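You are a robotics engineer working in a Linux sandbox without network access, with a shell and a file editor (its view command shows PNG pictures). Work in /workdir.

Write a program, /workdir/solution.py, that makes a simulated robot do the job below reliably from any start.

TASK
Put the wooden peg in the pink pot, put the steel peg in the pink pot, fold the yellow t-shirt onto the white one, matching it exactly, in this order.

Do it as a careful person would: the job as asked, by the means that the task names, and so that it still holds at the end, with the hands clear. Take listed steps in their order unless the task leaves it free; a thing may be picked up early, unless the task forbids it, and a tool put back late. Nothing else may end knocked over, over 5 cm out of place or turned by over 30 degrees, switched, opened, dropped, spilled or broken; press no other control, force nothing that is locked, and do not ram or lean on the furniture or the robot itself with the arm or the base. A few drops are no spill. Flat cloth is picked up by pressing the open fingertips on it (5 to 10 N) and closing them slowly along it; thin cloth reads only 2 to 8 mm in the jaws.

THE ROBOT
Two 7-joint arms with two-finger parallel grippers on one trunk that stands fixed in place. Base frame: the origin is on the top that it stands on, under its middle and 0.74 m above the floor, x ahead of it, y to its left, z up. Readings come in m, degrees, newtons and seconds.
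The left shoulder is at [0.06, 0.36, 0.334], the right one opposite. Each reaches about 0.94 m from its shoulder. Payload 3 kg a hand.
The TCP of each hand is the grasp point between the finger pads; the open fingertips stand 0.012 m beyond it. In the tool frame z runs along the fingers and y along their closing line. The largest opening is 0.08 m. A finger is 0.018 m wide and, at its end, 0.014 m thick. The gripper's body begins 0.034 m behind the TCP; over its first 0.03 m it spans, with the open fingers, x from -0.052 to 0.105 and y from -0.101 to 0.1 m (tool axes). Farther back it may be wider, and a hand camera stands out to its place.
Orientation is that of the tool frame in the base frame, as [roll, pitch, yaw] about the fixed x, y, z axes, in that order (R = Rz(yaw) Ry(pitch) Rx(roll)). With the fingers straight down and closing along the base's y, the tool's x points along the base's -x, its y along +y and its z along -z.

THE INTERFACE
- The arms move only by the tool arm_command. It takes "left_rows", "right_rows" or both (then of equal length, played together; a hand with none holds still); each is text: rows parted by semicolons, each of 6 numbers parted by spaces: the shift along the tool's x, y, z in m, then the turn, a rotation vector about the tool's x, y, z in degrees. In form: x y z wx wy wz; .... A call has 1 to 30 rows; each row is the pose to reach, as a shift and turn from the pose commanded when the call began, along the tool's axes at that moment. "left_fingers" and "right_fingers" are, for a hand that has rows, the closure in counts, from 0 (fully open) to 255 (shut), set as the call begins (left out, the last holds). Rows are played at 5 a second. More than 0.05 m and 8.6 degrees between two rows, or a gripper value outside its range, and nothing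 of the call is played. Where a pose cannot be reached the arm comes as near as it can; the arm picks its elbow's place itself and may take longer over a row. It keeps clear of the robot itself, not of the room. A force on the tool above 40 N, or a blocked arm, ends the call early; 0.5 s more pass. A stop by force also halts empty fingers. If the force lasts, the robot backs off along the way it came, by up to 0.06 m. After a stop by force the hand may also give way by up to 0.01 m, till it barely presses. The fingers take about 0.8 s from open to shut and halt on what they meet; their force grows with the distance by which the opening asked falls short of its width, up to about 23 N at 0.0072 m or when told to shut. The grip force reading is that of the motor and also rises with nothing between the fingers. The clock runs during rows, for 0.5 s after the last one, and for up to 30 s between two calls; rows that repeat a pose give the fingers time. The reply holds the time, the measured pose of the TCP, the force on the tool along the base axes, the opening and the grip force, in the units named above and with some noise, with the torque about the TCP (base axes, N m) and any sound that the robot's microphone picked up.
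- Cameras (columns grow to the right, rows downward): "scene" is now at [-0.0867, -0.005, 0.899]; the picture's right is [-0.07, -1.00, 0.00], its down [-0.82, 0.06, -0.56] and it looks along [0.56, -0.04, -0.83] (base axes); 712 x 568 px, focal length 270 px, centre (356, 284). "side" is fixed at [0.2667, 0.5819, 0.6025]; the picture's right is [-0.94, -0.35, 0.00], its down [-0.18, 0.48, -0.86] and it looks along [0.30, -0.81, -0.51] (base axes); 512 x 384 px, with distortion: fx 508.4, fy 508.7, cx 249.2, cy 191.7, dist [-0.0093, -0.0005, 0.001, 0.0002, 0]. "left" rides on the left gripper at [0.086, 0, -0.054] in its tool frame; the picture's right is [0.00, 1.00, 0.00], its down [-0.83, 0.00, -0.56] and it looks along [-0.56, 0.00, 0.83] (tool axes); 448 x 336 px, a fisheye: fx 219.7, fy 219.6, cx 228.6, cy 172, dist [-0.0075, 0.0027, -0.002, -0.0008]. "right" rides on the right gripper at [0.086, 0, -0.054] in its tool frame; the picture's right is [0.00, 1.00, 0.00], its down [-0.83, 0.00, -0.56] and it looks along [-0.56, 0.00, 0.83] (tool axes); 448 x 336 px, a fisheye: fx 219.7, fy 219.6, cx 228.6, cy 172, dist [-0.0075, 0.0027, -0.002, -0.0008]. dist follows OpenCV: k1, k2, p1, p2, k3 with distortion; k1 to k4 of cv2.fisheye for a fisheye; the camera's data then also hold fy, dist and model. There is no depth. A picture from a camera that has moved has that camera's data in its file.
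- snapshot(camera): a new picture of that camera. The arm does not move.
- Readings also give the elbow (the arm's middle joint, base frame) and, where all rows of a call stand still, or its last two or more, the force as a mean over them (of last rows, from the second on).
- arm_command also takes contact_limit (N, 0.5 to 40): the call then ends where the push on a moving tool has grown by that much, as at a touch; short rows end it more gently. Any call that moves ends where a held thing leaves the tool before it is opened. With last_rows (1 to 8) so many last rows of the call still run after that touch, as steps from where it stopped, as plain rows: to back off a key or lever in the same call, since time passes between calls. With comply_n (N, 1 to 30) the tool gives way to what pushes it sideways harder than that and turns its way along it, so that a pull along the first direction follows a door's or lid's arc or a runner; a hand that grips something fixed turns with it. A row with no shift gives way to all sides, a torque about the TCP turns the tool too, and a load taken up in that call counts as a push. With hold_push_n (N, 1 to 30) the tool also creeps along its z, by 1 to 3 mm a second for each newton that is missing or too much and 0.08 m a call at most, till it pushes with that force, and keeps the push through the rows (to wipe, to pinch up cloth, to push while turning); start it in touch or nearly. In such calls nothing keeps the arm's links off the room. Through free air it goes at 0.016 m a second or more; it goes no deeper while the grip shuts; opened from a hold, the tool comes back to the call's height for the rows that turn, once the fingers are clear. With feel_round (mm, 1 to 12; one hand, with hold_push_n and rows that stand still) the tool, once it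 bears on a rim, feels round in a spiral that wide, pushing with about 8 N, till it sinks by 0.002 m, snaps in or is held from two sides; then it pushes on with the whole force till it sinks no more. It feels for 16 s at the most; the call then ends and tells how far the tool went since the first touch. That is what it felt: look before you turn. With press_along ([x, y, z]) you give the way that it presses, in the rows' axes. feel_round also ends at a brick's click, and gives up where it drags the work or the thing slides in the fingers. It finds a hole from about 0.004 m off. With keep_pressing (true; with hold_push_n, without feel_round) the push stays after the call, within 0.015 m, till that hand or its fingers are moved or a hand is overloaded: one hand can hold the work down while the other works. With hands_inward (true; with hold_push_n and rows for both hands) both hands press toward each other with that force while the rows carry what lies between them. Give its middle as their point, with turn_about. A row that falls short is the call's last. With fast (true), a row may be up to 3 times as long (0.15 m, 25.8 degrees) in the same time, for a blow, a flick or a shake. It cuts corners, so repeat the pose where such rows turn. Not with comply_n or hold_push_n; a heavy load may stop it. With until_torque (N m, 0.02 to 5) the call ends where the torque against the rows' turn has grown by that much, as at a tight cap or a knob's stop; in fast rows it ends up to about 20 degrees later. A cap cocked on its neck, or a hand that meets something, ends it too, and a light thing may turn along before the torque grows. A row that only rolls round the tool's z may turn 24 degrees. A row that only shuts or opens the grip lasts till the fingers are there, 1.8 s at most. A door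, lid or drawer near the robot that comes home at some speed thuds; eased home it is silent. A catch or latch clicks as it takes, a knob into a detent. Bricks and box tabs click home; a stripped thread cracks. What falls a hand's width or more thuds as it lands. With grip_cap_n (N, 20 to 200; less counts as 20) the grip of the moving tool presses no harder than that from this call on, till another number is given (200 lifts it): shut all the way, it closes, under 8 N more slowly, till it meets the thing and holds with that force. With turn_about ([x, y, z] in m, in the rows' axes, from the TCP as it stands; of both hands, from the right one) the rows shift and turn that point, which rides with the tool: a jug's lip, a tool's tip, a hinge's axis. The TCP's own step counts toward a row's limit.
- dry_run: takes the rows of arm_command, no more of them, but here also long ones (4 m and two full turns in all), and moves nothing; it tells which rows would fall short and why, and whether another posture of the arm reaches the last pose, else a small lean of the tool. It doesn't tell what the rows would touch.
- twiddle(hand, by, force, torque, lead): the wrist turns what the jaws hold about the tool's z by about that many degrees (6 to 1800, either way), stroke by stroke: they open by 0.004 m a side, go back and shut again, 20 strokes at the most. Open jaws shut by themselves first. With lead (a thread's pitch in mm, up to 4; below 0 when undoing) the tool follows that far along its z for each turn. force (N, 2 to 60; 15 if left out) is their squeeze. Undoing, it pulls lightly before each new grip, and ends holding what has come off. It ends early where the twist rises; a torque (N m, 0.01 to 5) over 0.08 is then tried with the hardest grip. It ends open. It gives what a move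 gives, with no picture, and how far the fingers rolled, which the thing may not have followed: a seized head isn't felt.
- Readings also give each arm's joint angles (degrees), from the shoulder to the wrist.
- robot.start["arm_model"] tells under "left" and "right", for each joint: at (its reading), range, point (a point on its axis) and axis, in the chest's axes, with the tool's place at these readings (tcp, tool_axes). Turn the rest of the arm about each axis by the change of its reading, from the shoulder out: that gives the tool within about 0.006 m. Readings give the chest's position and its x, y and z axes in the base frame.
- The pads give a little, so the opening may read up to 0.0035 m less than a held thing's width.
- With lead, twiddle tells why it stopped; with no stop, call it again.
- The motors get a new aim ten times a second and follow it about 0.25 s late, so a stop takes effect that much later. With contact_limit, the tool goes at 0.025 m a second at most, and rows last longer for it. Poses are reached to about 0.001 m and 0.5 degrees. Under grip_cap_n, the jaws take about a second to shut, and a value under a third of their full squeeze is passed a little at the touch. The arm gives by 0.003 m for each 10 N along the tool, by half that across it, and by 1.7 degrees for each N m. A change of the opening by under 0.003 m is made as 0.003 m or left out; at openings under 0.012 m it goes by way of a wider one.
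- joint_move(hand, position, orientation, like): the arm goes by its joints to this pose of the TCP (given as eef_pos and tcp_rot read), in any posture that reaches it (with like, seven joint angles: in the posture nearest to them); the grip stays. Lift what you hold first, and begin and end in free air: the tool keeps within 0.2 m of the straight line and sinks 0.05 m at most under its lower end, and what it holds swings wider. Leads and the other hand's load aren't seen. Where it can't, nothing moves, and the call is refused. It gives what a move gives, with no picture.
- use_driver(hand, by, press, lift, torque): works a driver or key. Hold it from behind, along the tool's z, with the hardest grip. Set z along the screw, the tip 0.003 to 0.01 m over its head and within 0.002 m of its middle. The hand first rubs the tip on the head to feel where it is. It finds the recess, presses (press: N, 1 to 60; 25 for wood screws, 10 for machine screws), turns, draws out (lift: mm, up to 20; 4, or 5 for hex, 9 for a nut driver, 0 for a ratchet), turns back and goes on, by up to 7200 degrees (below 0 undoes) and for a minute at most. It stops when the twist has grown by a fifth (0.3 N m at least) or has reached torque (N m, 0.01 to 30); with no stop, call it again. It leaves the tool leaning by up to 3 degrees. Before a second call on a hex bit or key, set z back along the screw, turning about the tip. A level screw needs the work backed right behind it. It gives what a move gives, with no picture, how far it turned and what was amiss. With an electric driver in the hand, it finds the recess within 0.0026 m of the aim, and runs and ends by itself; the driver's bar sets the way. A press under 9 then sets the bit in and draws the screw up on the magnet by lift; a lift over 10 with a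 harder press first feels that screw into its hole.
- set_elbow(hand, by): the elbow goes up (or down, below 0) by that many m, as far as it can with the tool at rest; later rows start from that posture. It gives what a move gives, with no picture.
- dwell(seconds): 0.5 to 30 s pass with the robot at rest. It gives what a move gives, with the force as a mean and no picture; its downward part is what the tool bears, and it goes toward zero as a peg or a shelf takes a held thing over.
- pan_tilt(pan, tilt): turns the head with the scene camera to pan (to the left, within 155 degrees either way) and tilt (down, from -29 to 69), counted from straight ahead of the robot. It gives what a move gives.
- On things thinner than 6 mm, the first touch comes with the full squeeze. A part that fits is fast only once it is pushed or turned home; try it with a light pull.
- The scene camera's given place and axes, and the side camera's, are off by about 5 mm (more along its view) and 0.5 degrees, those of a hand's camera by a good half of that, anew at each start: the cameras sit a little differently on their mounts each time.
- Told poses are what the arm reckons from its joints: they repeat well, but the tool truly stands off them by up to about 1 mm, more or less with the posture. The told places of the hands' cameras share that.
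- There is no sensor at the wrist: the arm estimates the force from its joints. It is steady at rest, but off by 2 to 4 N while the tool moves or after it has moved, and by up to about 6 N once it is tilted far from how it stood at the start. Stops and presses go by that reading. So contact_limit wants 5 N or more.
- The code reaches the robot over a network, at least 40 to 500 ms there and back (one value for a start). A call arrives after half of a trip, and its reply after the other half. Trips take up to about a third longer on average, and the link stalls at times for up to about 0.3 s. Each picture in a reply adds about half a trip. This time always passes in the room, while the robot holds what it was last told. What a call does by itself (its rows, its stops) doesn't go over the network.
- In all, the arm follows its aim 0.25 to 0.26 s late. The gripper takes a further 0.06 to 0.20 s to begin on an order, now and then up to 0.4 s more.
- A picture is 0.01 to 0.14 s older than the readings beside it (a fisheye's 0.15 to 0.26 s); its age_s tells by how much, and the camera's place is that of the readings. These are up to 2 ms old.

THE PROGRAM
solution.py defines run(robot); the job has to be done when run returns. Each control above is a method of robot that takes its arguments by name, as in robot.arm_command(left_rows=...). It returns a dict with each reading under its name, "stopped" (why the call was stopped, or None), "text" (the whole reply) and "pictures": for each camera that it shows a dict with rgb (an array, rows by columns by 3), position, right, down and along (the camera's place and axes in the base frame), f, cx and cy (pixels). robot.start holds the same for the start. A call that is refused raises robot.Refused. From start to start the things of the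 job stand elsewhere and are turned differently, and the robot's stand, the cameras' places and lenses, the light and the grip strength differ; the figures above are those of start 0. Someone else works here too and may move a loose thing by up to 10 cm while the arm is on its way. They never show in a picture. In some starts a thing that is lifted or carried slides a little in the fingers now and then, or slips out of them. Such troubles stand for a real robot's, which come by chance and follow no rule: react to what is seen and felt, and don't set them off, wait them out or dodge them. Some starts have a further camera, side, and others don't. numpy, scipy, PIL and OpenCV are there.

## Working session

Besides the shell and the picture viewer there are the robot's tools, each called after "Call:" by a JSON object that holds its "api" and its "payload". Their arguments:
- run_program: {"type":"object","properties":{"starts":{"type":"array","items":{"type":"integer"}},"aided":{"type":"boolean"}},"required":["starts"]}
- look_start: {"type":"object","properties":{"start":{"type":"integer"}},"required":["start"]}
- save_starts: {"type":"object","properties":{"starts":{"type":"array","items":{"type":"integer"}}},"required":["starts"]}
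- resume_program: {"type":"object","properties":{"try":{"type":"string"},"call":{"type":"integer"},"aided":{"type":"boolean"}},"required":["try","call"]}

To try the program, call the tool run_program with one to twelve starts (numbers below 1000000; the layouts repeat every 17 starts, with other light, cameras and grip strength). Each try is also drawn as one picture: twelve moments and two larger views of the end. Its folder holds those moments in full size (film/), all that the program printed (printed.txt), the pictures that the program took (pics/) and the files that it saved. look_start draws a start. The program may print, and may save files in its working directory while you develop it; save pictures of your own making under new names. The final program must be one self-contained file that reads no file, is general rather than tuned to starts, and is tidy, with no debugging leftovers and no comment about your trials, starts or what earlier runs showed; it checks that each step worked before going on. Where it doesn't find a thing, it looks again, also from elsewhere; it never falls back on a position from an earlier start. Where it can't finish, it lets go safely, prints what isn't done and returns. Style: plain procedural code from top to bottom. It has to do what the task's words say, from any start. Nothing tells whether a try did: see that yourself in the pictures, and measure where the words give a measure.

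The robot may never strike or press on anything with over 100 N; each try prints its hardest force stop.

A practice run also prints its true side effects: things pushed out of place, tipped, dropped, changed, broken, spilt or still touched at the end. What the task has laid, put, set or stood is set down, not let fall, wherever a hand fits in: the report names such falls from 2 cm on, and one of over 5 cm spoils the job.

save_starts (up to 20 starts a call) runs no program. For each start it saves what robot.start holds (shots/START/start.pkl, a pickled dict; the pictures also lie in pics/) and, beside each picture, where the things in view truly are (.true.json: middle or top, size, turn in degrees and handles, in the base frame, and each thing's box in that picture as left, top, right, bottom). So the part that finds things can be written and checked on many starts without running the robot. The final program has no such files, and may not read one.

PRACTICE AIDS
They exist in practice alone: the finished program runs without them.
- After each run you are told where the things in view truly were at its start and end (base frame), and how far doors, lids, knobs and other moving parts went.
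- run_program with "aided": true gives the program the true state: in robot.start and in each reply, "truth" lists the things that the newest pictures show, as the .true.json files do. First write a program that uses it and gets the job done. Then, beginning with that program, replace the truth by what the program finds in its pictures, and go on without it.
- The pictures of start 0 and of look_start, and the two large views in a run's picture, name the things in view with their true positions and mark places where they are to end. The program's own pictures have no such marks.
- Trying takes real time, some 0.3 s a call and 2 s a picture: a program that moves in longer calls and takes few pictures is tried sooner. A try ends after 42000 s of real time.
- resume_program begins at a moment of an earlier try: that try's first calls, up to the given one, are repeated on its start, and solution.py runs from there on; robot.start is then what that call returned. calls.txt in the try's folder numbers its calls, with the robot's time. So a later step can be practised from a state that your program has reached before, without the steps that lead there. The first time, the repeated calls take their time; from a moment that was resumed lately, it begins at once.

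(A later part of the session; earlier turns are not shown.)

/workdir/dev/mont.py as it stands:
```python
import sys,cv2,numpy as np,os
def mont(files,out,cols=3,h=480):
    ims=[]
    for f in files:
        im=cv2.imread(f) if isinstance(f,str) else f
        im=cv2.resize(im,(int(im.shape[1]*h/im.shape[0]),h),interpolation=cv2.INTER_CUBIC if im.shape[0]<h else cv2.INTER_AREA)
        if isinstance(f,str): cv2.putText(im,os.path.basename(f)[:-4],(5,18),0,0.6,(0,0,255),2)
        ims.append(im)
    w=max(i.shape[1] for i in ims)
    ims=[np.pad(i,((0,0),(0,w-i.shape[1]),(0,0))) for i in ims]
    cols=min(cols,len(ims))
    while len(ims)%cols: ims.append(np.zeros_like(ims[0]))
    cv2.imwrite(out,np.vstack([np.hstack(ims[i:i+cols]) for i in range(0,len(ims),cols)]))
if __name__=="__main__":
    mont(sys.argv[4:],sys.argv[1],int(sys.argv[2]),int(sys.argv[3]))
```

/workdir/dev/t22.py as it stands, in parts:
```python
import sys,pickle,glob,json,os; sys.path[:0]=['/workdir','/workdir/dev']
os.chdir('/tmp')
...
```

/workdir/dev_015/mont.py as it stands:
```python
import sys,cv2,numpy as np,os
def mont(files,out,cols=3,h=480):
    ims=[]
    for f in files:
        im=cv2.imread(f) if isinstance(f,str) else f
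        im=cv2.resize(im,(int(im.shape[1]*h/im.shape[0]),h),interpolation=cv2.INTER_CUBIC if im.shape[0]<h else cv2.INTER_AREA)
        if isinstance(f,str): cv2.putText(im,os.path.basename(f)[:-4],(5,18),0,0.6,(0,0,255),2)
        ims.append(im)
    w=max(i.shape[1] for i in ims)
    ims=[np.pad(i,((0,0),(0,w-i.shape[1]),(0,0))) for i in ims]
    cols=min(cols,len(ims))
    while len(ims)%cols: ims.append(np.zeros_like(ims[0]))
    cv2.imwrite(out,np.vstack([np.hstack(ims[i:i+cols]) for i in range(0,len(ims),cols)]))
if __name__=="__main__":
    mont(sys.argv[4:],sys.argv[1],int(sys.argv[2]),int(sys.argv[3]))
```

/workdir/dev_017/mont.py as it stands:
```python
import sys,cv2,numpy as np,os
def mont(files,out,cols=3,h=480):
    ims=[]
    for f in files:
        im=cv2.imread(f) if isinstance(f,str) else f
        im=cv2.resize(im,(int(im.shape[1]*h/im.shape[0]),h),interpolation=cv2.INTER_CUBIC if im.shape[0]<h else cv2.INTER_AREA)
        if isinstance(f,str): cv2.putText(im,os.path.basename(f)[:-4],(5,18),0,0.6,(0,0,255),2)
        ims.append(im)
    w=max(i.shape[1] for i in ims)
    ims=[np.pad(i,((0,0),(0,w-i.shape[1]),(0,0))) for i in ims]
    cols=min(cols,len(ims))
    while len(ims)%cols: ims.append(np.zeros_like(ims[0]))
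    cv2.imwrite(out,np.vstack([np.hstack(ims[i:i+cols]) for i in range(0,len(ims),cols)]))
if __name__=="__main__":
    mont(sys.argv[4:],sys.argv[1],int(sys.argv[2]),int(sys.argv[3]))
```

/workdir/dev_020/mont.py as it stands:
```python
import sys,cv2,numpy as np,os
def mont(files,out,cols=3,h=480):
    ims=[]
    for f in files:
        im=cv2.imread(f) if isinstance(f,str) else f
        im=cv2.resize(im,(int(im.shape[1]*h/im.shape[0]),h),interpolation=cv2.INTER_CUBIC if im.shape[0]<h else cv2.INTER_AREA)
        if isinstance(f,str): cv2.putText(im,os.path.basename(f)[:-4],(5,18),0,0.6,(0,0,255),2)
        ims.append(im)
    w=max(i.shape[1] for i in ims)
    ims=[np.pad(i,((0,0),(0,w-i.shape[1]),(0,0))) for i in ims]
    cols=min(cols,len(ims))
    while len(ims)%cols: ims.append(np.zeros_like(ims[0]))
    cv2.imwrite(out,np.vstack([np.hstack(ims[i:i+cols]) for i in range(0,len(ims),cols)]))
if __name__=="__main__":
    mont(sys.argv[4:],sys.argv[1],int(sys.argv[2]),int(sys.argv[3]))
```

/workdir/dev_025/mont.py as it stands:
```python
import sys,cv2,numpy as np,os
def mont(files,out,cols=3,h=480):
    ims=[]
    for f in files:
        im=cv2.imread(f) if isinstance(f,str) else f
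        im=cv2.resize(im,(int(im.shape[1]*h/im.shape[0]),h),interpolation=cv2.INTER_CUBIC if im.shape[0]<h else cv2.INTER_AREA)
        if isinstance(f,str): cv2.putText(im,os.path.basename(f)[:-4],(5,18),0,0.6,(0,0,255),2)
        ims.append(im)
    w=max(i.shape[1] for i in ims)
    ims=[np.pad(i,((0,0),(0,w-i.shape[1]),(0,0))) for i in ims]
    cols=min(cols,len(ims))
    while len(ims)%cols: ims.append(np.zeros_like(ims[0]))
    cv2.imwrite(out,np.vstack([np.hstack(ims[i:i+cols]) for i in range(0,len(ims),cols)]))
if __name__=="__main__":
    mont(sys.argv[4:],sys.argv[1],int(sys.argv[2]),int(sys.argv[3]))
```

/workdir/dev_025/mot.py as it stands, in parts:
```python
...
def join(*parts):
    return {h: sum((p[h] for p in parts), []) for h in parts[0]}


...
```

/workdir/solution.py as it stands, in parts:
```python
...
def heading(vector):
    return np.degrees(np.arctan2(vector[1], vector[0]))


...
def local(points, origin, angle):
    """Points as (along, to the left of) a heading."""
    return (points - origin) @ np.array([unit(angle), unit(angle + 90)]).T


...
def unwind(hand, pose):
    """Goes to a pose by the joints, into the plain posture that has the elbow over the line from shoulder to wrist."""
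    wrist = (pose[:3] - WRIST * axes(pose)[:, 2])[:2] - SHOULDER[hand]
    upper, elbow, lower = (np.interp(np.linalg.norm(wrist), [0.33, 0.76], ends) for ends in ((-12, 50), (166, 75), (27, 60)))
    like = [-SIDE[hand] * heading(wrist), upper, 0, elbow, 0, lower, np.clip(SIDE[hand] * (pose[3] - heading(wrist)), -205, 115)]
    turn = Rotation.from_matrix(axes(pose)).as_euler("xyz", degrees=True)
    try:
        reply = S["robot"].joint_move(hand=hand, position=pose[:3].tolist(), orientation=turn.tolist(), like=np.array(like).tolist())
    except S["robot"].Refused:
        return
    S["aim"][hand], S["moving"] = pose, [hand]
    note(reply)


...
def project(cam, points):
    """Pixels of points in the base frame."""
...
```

```bash
cd /workdir; cat > dev/pv.py <<'EOF'
"""Top views of the last N left-hand pictures of runs: pv.py OUT N COLS RUN..."""
import sys,glob,json,os; sys.path[:0]=['/workdir','/workdir/dev']
os.chdir('/workdir')
from solution import *
from mont import mont
def load(f):
    c=json.load(open(f[:-4]+'.json')); c['rgb']=cv2.imread(f)[...,::-1].copy(); return c
def tv(f,w=None,z=None,size=400):
    c=load(f); p=np.array(c['position']); w=w or (0.3 if p[2]>0.45 else 0.2); z=z if z is not None else 0.05 if p[1]>0.2 and p[2]<0.45 else 0.005
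    g=np.linspace(w,-w,size); P3=np.dstack([*np.meshgrid(p[0]+g,p[1]+g,indexing='ij'),np.full((size,size),z)])
    u,v=cv2.split(project(c,P3).astype(np.float32)); im=cv2.remap(c['rgb'],u,v,cv2.INTER_CUBIC)[...,::-1].copy()
    cv2.putText(im,'%s %s (%.2f %.2f)'%(f.split('start')[1].split('/')[0],os.path.basename(f)[:3],p[0],p[1]),(4,18),0,0.6,(0,0,255),2); return im
if __name__=='__main__':
    N,C=int(sys.argv[2]),int(sys.argv[3]); ims=[]
    for r in sys.argv[4:]: ims+=[tv(f) for f in sorted(glob.glob(f'runs/{r}/pics/*_left.png'))[-N:]]
    mont(ims,sys.argv[1],C,min(400,1800//C))
EOF
python3 dev/pv.py v/m.png 10 5 026_start270; grep -n snapshot runs/026_start270/calls.txt | tail -12
```

```text
70:70 169.2 s snapshot
78:78 192.7 s snapshot
90:90 225.6 s snapshot
99:99 246.1 s snapshot
111:111 276.4 s snapshot
113:113 280.0 s snapshot
126:126 320.8 s snapshot
128:128 325.0 s snapshot
137:137 349.4 s snapshot
144:144 370.4 s snapshot
152:152 394.8 s snapshot
160:160 408.3 s snapshot
```

View /workdir/v/m.png

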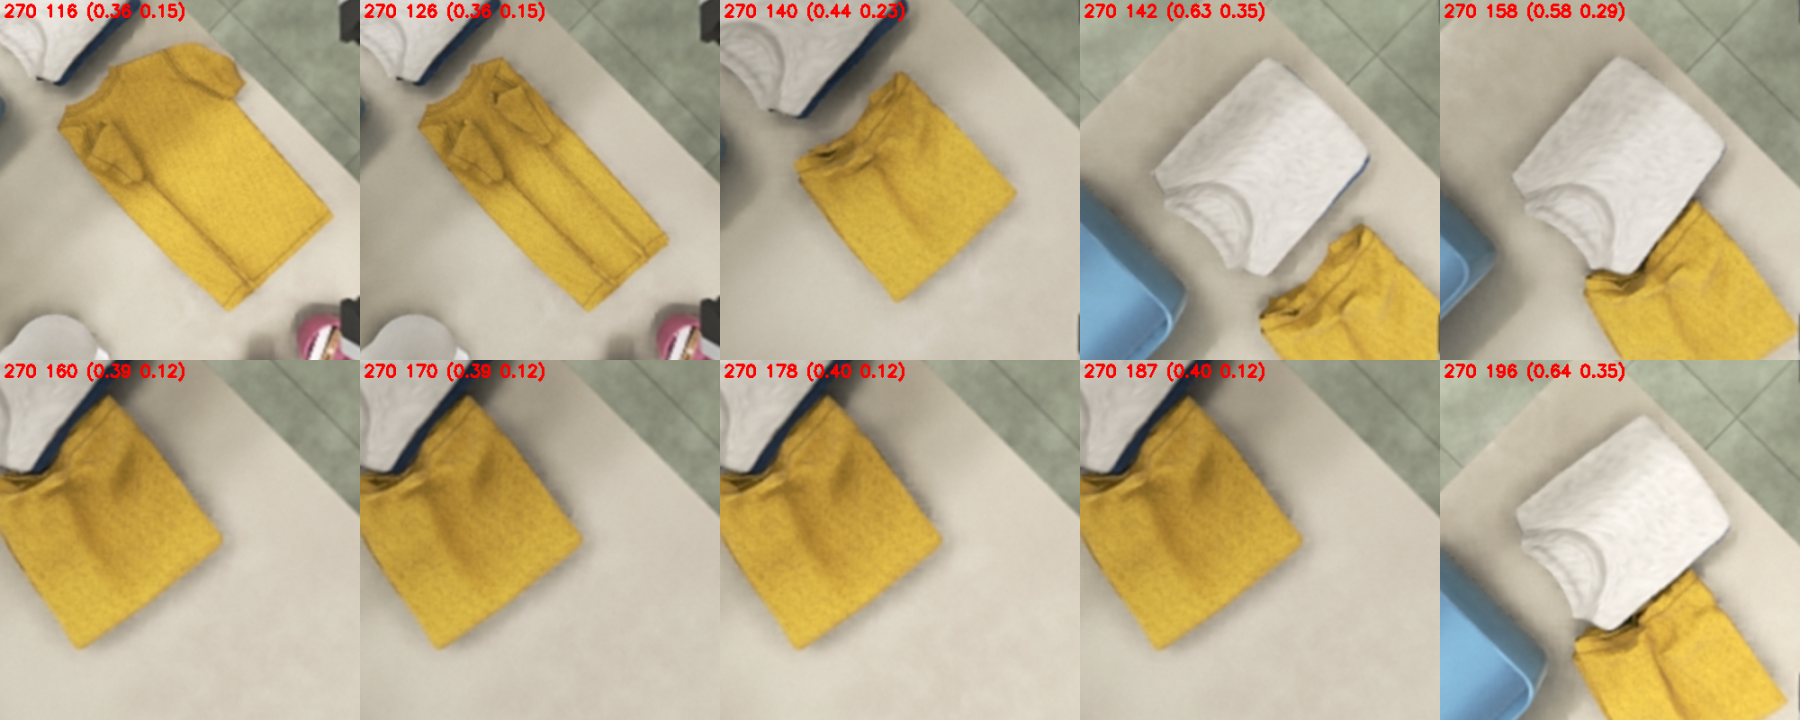

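```bash
cd /workdir; python3 dev/pv.py v/m.png 10 5 026_start256; cat dev/exp.py; cat dev/x3.py; grep -n snapshot runs/026_start256/calls.txt | tail -12
```

```text
"""exp.py FILE 'VARIANTS': the debug build with an experiment appended."""
import sys,os
os.system("python3 /workdir/dev/build.py '%s'"%sys.argv[2])
open('/workdir/solution.py','a').write(open(sys.argv[1]).read())


def run(robot):
    S.update(robot=robot, reply=robot.start, moving=[], away=None, table=np.ones(GRID.shape[:2], bool))
    S["aim"] = {hand: measured(hand) for hand in HANDS}
    r = P("r", 0.32)
    places = {"left": SHOULDER["left"] + unit(-66) * r, "right": SHOULDER["right"] + unit(46) * r}
    yaws = outward_yaws(118)
    at = lambda z, pitch=0: {h: np.array([*places[h], TIP + z, yaws[h], *lean(yaws[h], heading(SHOULDER[h] - places[h]), pitch)]) for h in HANDS}
    travel({h: parked(h) for h in HANDS})
    travel(eased(at(0.17)), 0.036)
    move([at(0.085), at(0.016)])
    force = lambda: " ".join("%5.1f(%.1f)" % (S["reply"][h + "_wrist_force"][2], 1000 * (measured(h)[2] - TIP)) for h in HANDS)
    for repeat in range(3):
        for depth, hold in ((0.001, 0), (0.002, 0), (0.003, 0), (0.001, 6), (0.001, 8)):
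            out = []
            ok = play(rows_to([at(-depth)], 0.025), 0.036)
            out += ["P", ok or S["reply"]["stopped"][:90], force()]
            shift = {h: np.array([*unit(28) * 0.014, 0]) for h in HANDS}
            try:
                ok = play(rows_in_place(HANDS, 4, shift), 0, **({"hold_push_n": hold} if hold else {}))
            except robot.Refused as e:
                say("refused", str(e)[:200])
            out += ["C", ok or S["reply"]["stopped"][:90], force()]
            say("depth", depth, "hold", hold, "t", S["reply"]["time_s"], *out)
            play(rows_to([at(0.016)], 0.08), 0.036)
    tell("end")
    say(S["reply"]["left_joint angles"], S["reply"]["right_joint angles"])
    move([at(0.1)])
62:62 136.4 s snapshot
74:74 167.0 s snapshot
84:84 187.0 s snapshot
93:93 203.2 s snapshot
104:104 228.2 s snapshot
107:107 234.2 s snapshot
123:123 274.8 s snapshot
125:125 278.2 s snapshot
135:135 306.4 s snapshot
147:147 338.1 s snapshot
158:158 368.0 s snapshot
166:166 380.9 s snapshot
```

View /workdir/v/m.png

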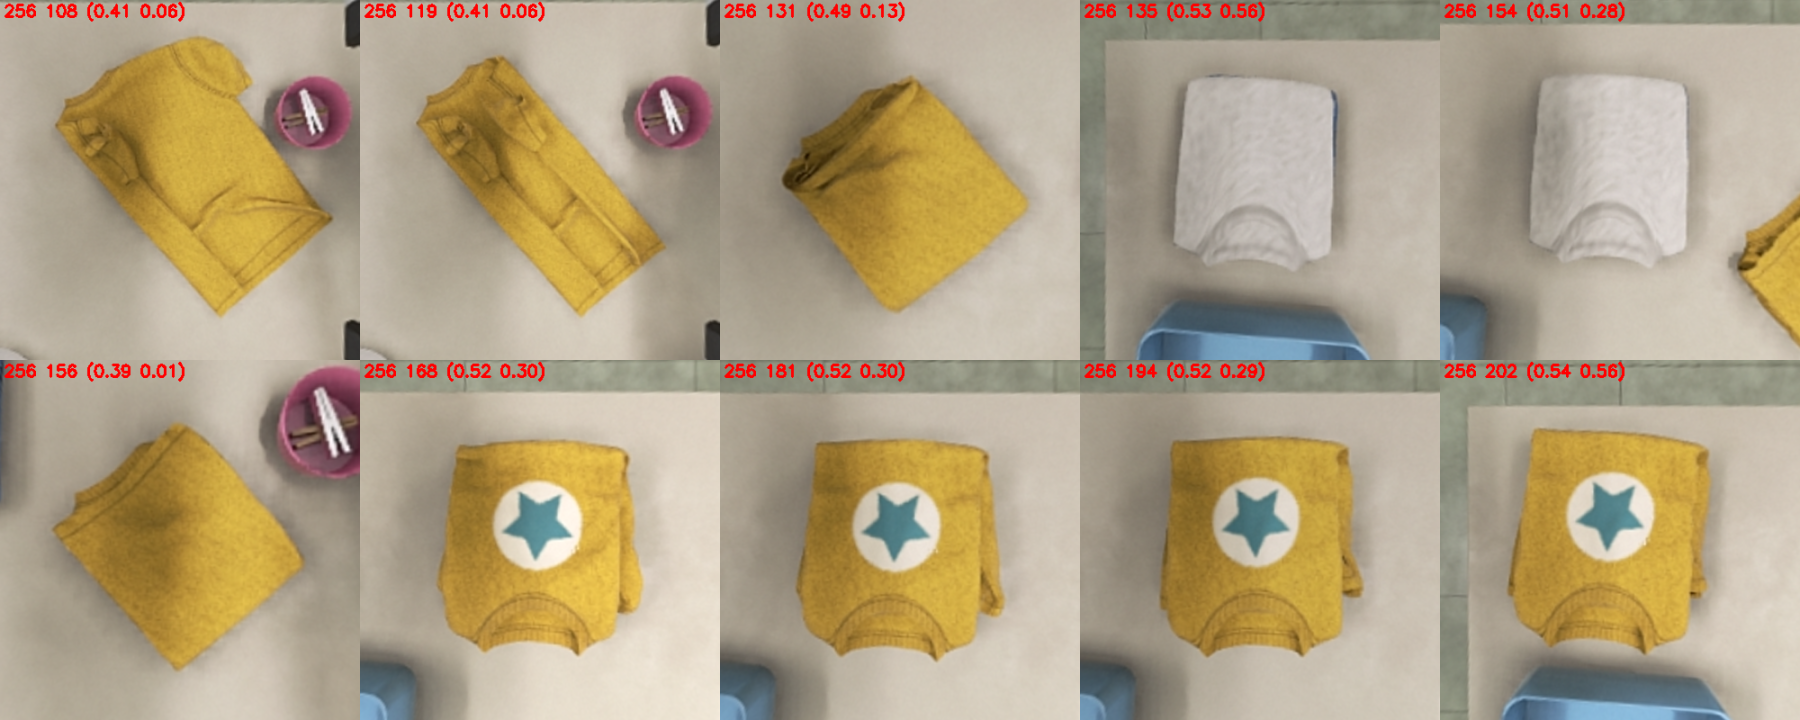

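```bash
cd /workdir; python3 dev/pv.py v/m.png 1 4 026_start{271,267,268,269,255,256,257,258,259,260,261}; python3 - <<'EOF'
import sys,glob; sys.path[:0]=['/workdir','/workdir/dev']
import numpy as np
from pv import *
ims=[]
for k in (270,271,267,268,269,255,256,257,258,259,260,261):
    fs=sorted(glob.glob(f'runs/026_start{k}/pics/*_left.png'))
    hi=[f for f in fs if load(f)['position'][2]>0.54]
    ims.append(tv(hi[-1]))
mont(ims,'v/n.png',4,400)
EOF
```

```text
(no output)
```

View /workdir/v/m.png

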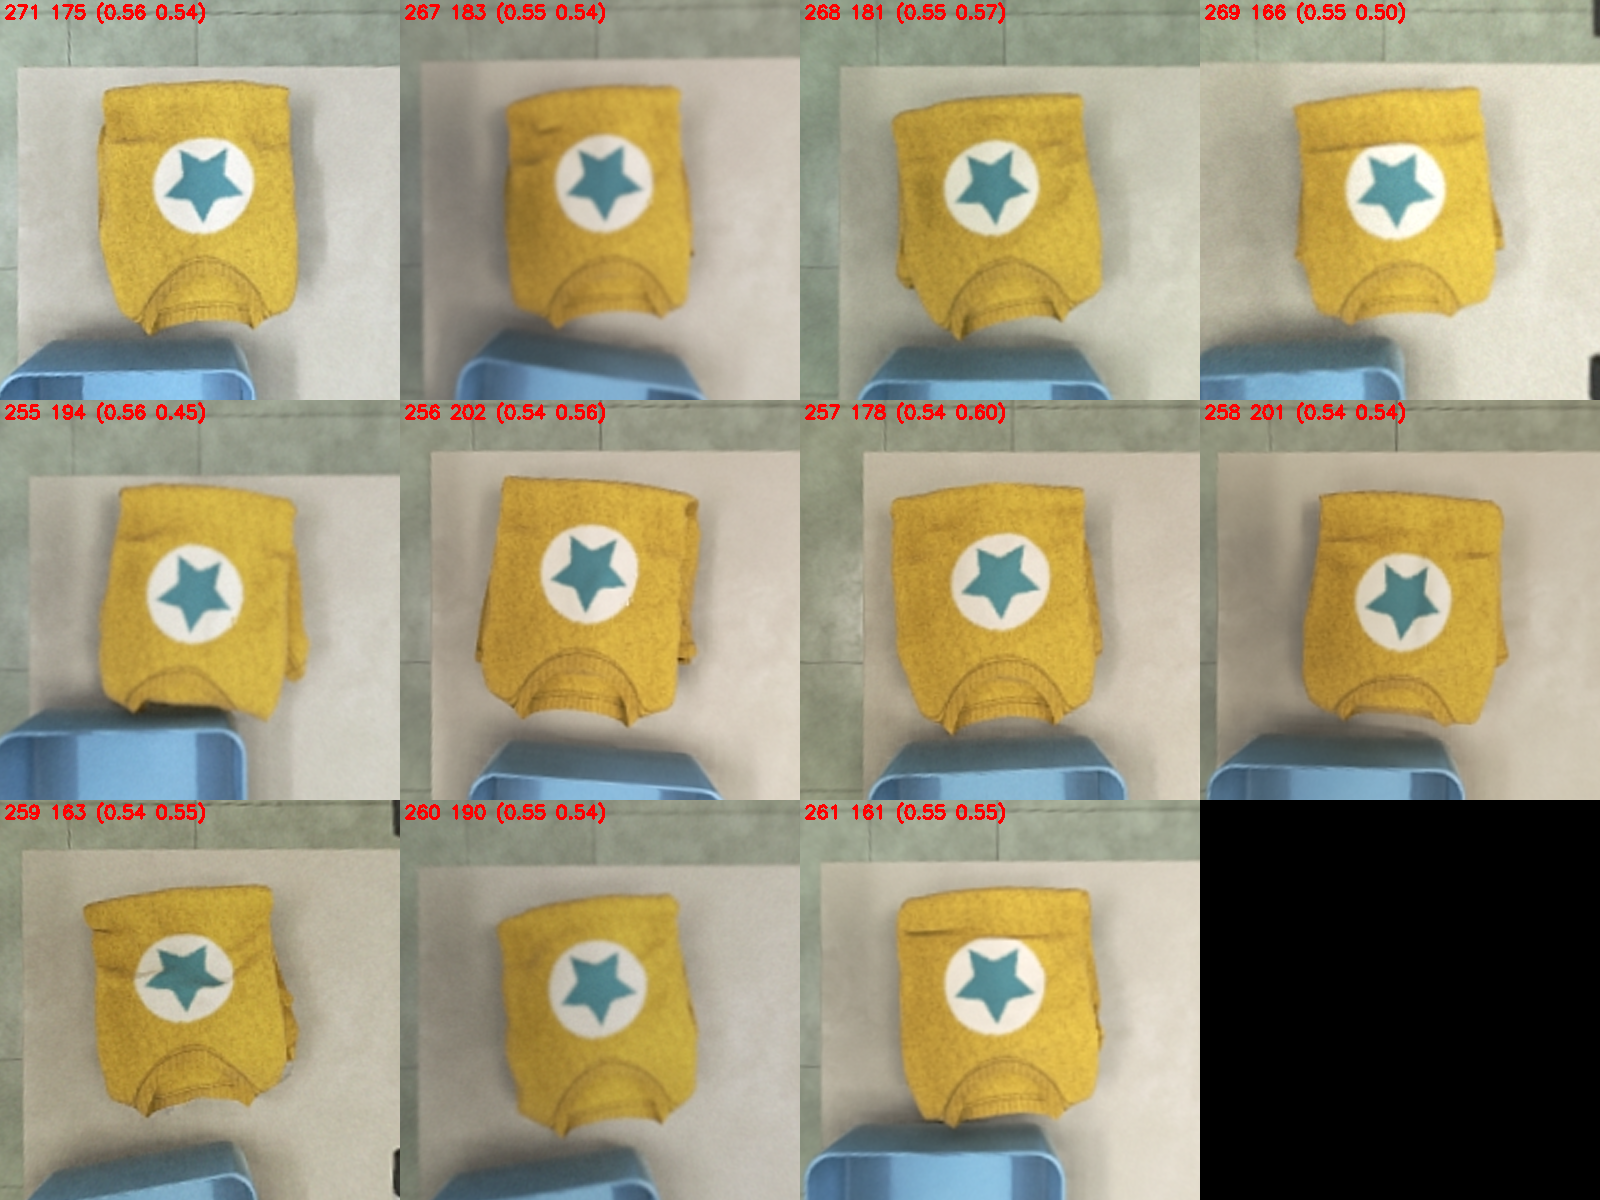

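View /workdir/v/n.png

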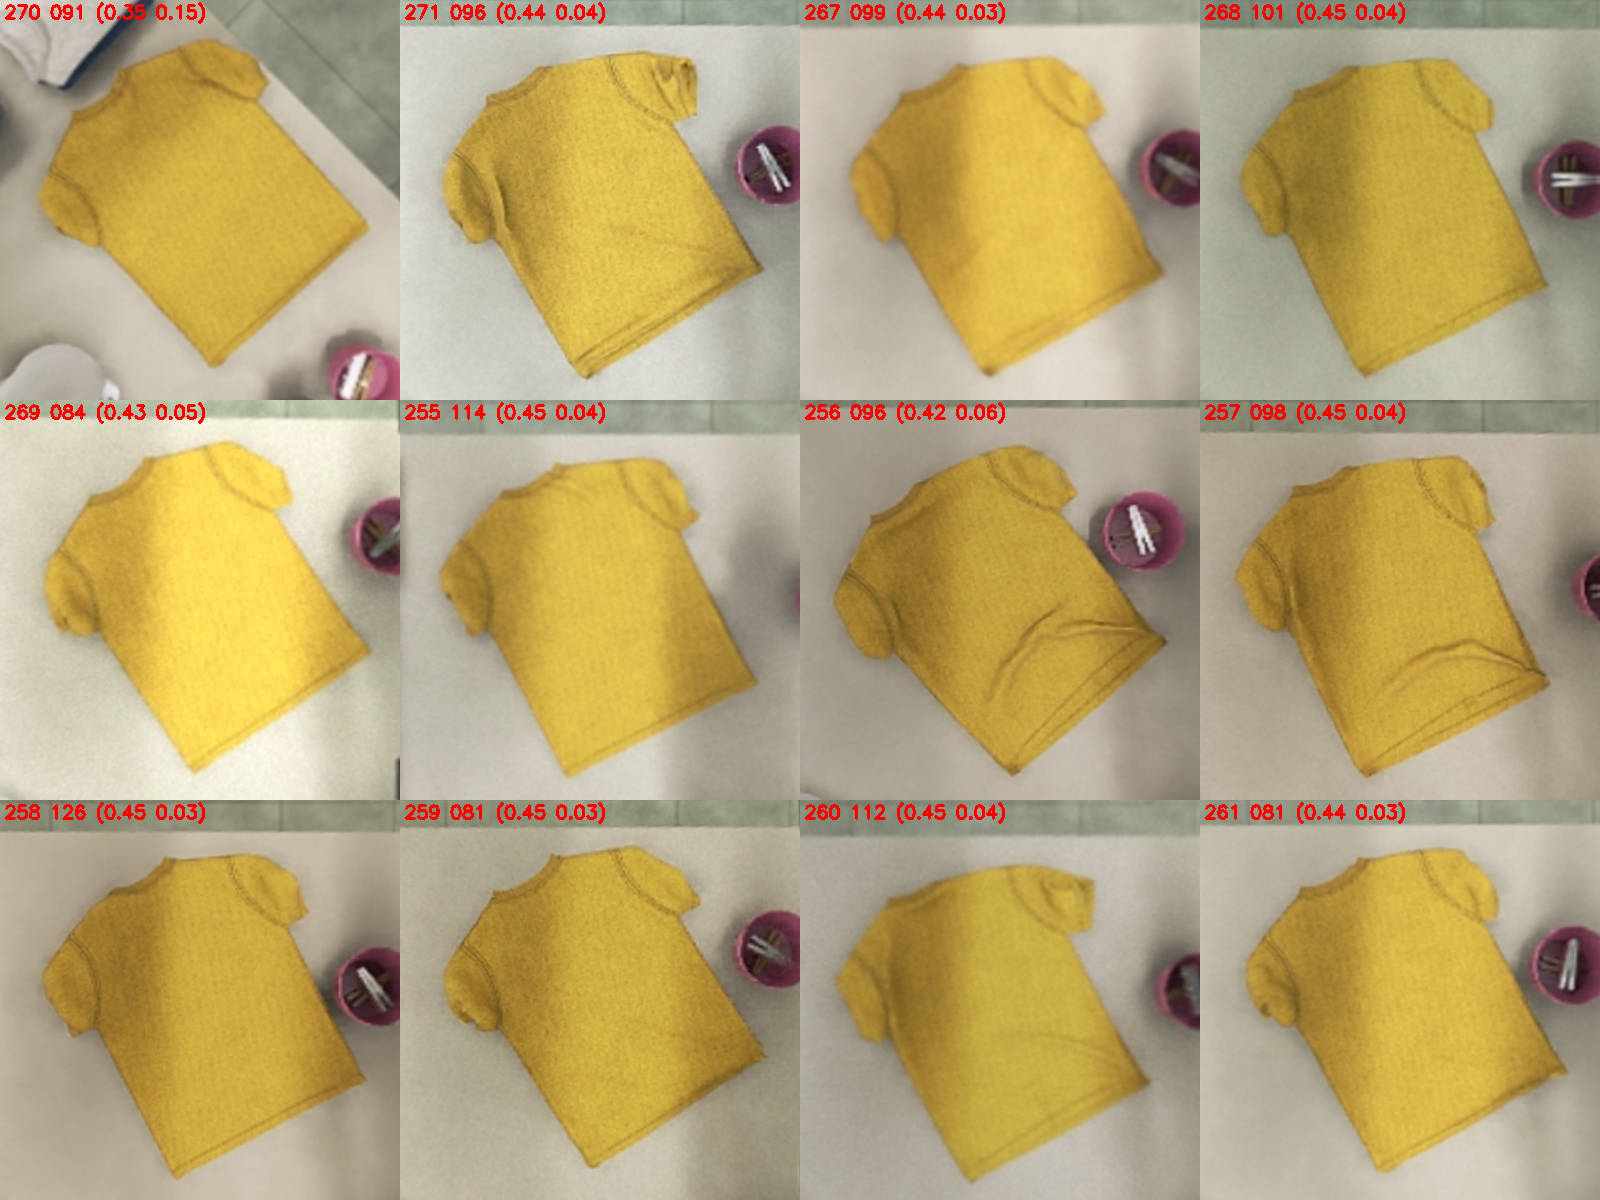

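```bash
cd /workdir; cat > dev/t23.py <<'EOF'
import sys,pickle,glob,re,os; sys.path[:0]=['/workdir','/workdir/dev']
os.chdir('/workdir')
from solution import *
for r in sys.argv[1:]:
    log=open(f'{r}/log.txt').read()
    print(r)
    for n in [int(n) for n in re.findall(r'#(\d+)see: area',log)]:
        d=pickle.load(open(glob.glob(f'{r}/shot{n:03d}_*.pkl')[0],'rb'))
        t=[t for t in d['truth'] or [] if t['name'].startswith('yellow')]
        if not t: continue
        t=t[0]; c=np.array(t['centre']); nk=np.array(t['neck']); a=heading(nk-c); oc=np.array(t['own_corners'])
        if t['lies_open']>0.8: continue
        L=local(oc[:,:2],nk[:2],a)
        print('  #%d open %.2f a %4.0f'%(n,t['lies_open'],a),' '.join('(%.3f %.3f %.3f)'%(*l,z) for l,z in zip(L,oc[:,2])),'neck z',nk[2])
EOF
python3 dev/t23.py runs/025_start{241,243,247,249,252}
```

```text
runs/025_start241
  #16 open 0.20 a  165 (-0.162 -0.024 0.001) (-0.095 0.002 0.001) (-0.015 -0.082 0.001) (-0.160 0.061 0.001) neck z 0.005
  #17 open 0.58 a  149 (0.045 0.212 0.007) (0.183 -0.066 0.004) (0.020 -0.224 0.009) (-0.163 0.144 0.018) neck z 0.006
  #20 open 0.75 a   35 (-0.439 -0.108 0.009) (-0.412 0.088 0.021) (-0.078 0.082 0.022) (-0.134 -0.152 0.009) neck z 0.002
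  #21 open 0.54 a   28 (-0.421 -0.038 0.018) (-0.421 0.036 0.020) (-0.088 0.073 0.022) (-0.092 -0.054 0.020) neck z 0.002
  #22 open 0.28 a   29 (-0.019 -0.040 0.007) (-0.018 0.032 0.006) (-0.083 0.071 0.016) (-0.085 -0.051 0.018) neck z 0.002
  #25 open 0.28 a   16 (-0.024 -0.041 0.007) (-0.025 0.036 0.008) (-0.088 0.072 0.017) (-0.089 -0.051 0.017) neck z 0.002
  #26 open 0.29 a  180 (-0.048 0.039 0.049) (-0.064 -0.077 0.048) (-0.089 -0.060 0.052) (-0.079 0.047 0.060) neck z 0.032
  #30 open 0.29 a  177 (-0.047 0.038 0.049) (-0.065 -0.077 0.048) (-0.088 -0.060 0.052) (-0.080 0.048 0.060) neck z 0.031
runs/025_start243
  #12 open 0.20 a  -15 (-0.162 -0.024 0.001) (-0.095 0.002 0.001) (-0.015 -0.082 0.001) (-0.160 0.061 0.001) neck z 0.005
  #13 open 0.62 a  178 (0.133 -0.170 0.002) (0.155 0.146 0.002) (-0.076 0.233 0.015) (-0.118 -0.177 0.031) neck z 0.002
  #15 open 0.78 a  102 (-0.351 -0.138 0.012) (-0.325 0.163 0.012) (-0.091 0.144 0.007) (-0.081 -0.195 0.010) neck z 0.005
  #17 open 0.75 a   35 (-0.436 -0.098 0.013) (-0.415 0.088 0.016) (-0.089 0.076 0.024) (-0.140 -0.185 0.003) neck z 0.003
  #18 open 0.55 a   29 (-0.423 -0.026 0.017) (-0.423 0.037 0.016) (-0.097 0.066 0.024) (-0.105 -0.050 0.012) neck z 0.003
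  #19 open 0.27 a   29 (-0.030 -0.034 0.007) (-0.010 0.035 0.010) (-0.089 0.064 0.016) (-0.105 -0.047 0.011) neck z 0.003
  #22 open 0.28 a   14 (-0.032 -0.036 0.007) (-0.014 0.038 0.009) (-0.093 0.067 0.016) (-0.104 -0.048 0.011) neck z 0.004
  #23 open 0.29 a -174 (-0.054 0.053 0.051) (-0.056 -0.059 0.050) (-0.098 -0.064 0.060) (-0.095 0.049 0.065) neck z 0.043
  #27 open 0.29 a -175 (-0.054 0.053 0.050) (-0.057 -0.059 0.050) (-0.099 -0.064 0.060) (-0.096 0.049 0.065) neck z 0.043
runs/025_start247
  #12 open 0.20 a  -15 (-0.162 -0.024 0.001) (-0.095 0.002 0.001) (-0.015 -0.082 0.001) (-0.160 0.061 0.001) neck z 0.005
  #13 open 0.60 a -117 (-0.082 -0.214 0.002) (0.204 -0.084 0.002) (0.182 0.140 0.002) (-0.201 0.011 0.027) neck z 0.002
  #15 open 0.74 a  101 (-0.331 -0.120 0.021) (-0.264 0.170 0.018) (-0.081 0.140 0.001) (-0.077 -0.202 0.011) neck z 0.011
  #17 open 0.77 a   36 (-0.435 -0.110 0.019) (-0.413 0.085 0.022) (-0.063 0.082 0.019) (-0.138 -0.172 0.013) neck z 0.008
  #18 open 0.56 a   28 (-0.419 -0.020 0.013) (-0.420 0.033 0.022) (-0.073 0.075 0.018) (-0.090 -0.067 0.023) neck z 0.006
  #19 open 0.29 a   28 (-0.026 -0.018 0.021) (-0.027 0.039 0.010) (-0.077 0.075 0.015) (-0.087 -0.066 0.019) neck z 0.005
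  #22 open 0.30 a   16 (-0.033 -0.021 0.021) (-0.031 0.041 0.012) (-0.079 0.075 0.015) (-0.091 -0.067 0.018) neck z 0.007
  #23 open 0.31 a -176 (-0.063 0.046 0.043) (-0.076 -0.070 0.044) (-0.068 -0.068 0.044) (-0.086 0.070 0.058) neck z 0.041
  #27 open 0.31 a -177 (-0.064 0.046 0.043) (-0.076 -0.070 0.044) (-0.067 -0.068 0.044) (-0.086 0.070 0.058) neck z 0.041
runs/025_start249
  #16 open 0.20 a  165 (-0.162 -0.024 0.001) (-0.095 0.002 0.001) (-0.015 -0.082 0.001) (-0.160 0.061 0.001) neck z 0.005
  #17 open 0.60 a  163 (0.083 0.193 0.007) (0.157 -0.106 0.002) (-0.037 -0.229 0.008) (-0.152 0.157 0.025) neck z 0.006
  #20 open 0.75 a   41 (-0.443 -0.102 0.013) (-0.410 0.087 0.012) (-0.073 0.063 0.021) (-0.147 -0.189 0.012) neck z 0.002
  #21 open 0.54 a   33 (-0.425 -0.030 0.015) (-0.419 0.032 0.012) (-0.081 0.055 0.019) (-0.112 -0.056 0.022) neck z 0.002
  #22 open 0.27 a   32 (-0.010 -0.028 0.004) (-0.017 0.030 0.005) (-0.076 0.053 0.014) (-0.108 -0.053 0.019) neck z 0.002
  #25 open 0.28 a   27 (-0.015 -0.029 0.004) (-0.021 0.032 0.005) (-0.079 0.054 0.015) (-0.110 -0.051 0.018) neck z 0.002
  #26 open 0.29 a  175 (-0.046 0.058 0.047) (-0.045 -0.068 0.048) (-0.075 -0.054 0.062) (-0.094 0.048 0.056) neck z 0.029
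  #30 open 0.29 a  172 (-0.045 0.058 0.047) (-0.045 -0.069 0.048) (-0.075 -0.055 0.062) (-0.093 0.047 0.057) neck z 0.028
runs/025_start252
  #12 open 0.20 a  165 (-0.162 -0.024 0.001) (-0.095 0.002 0.001) (-0.015 -0.082 0.001) (-0.160 0.061 0.001) neck z 0.005
  #13 open 0.62 a  150 (0.011 0.217 0.004) (0.185 -0.030 0.002) (0.021 -0.230 0.008) (-0.190 0.120 0.019) neck z 0.006
  #16 open 0.71 a   39 (-0.431 -0.108 0.008) (-0.407 0.078 0.023) (-0.067 0.079 0.022) (-0.134 -0.138 0.001) neck z 0.003
  #17 open 0.54 a   34 (-0.423 -0.038 0.016) (-0.413 0.036 0.023) (-0.074 0.072 0.022) (-0.084 -0.099 0.014) neck z 0.003
  #18 open 0.27 a   36 (0.010 -0.047 0.005) (0.010 0.024 0.007) (-0.070 0.069 0.016) (-0.079 -0.097 0.015) neck z 0.002
  #21 open 0.28 a   28 (0.005 -0.049 0.006) (-0.001 0.032 0.005) (-0.076 0.071 0.016) (-0.081 -0.096 0.016) neck z 0.002
  #22 open 0.29 a  179 (-0.034 0.076 0.047) (-0.028 -0.061 0.049) (-0.079 -0.071 0.057) (-0.089 0.100 0.057) neck z 0.043
  #26 open 0.29 a -180 (-0.033 0.076 0.047) (-0.030 -0.061 0.049) (-0.080 -0.070 0.057) (-0.088 0.101 0.058) neck z 0.043
```

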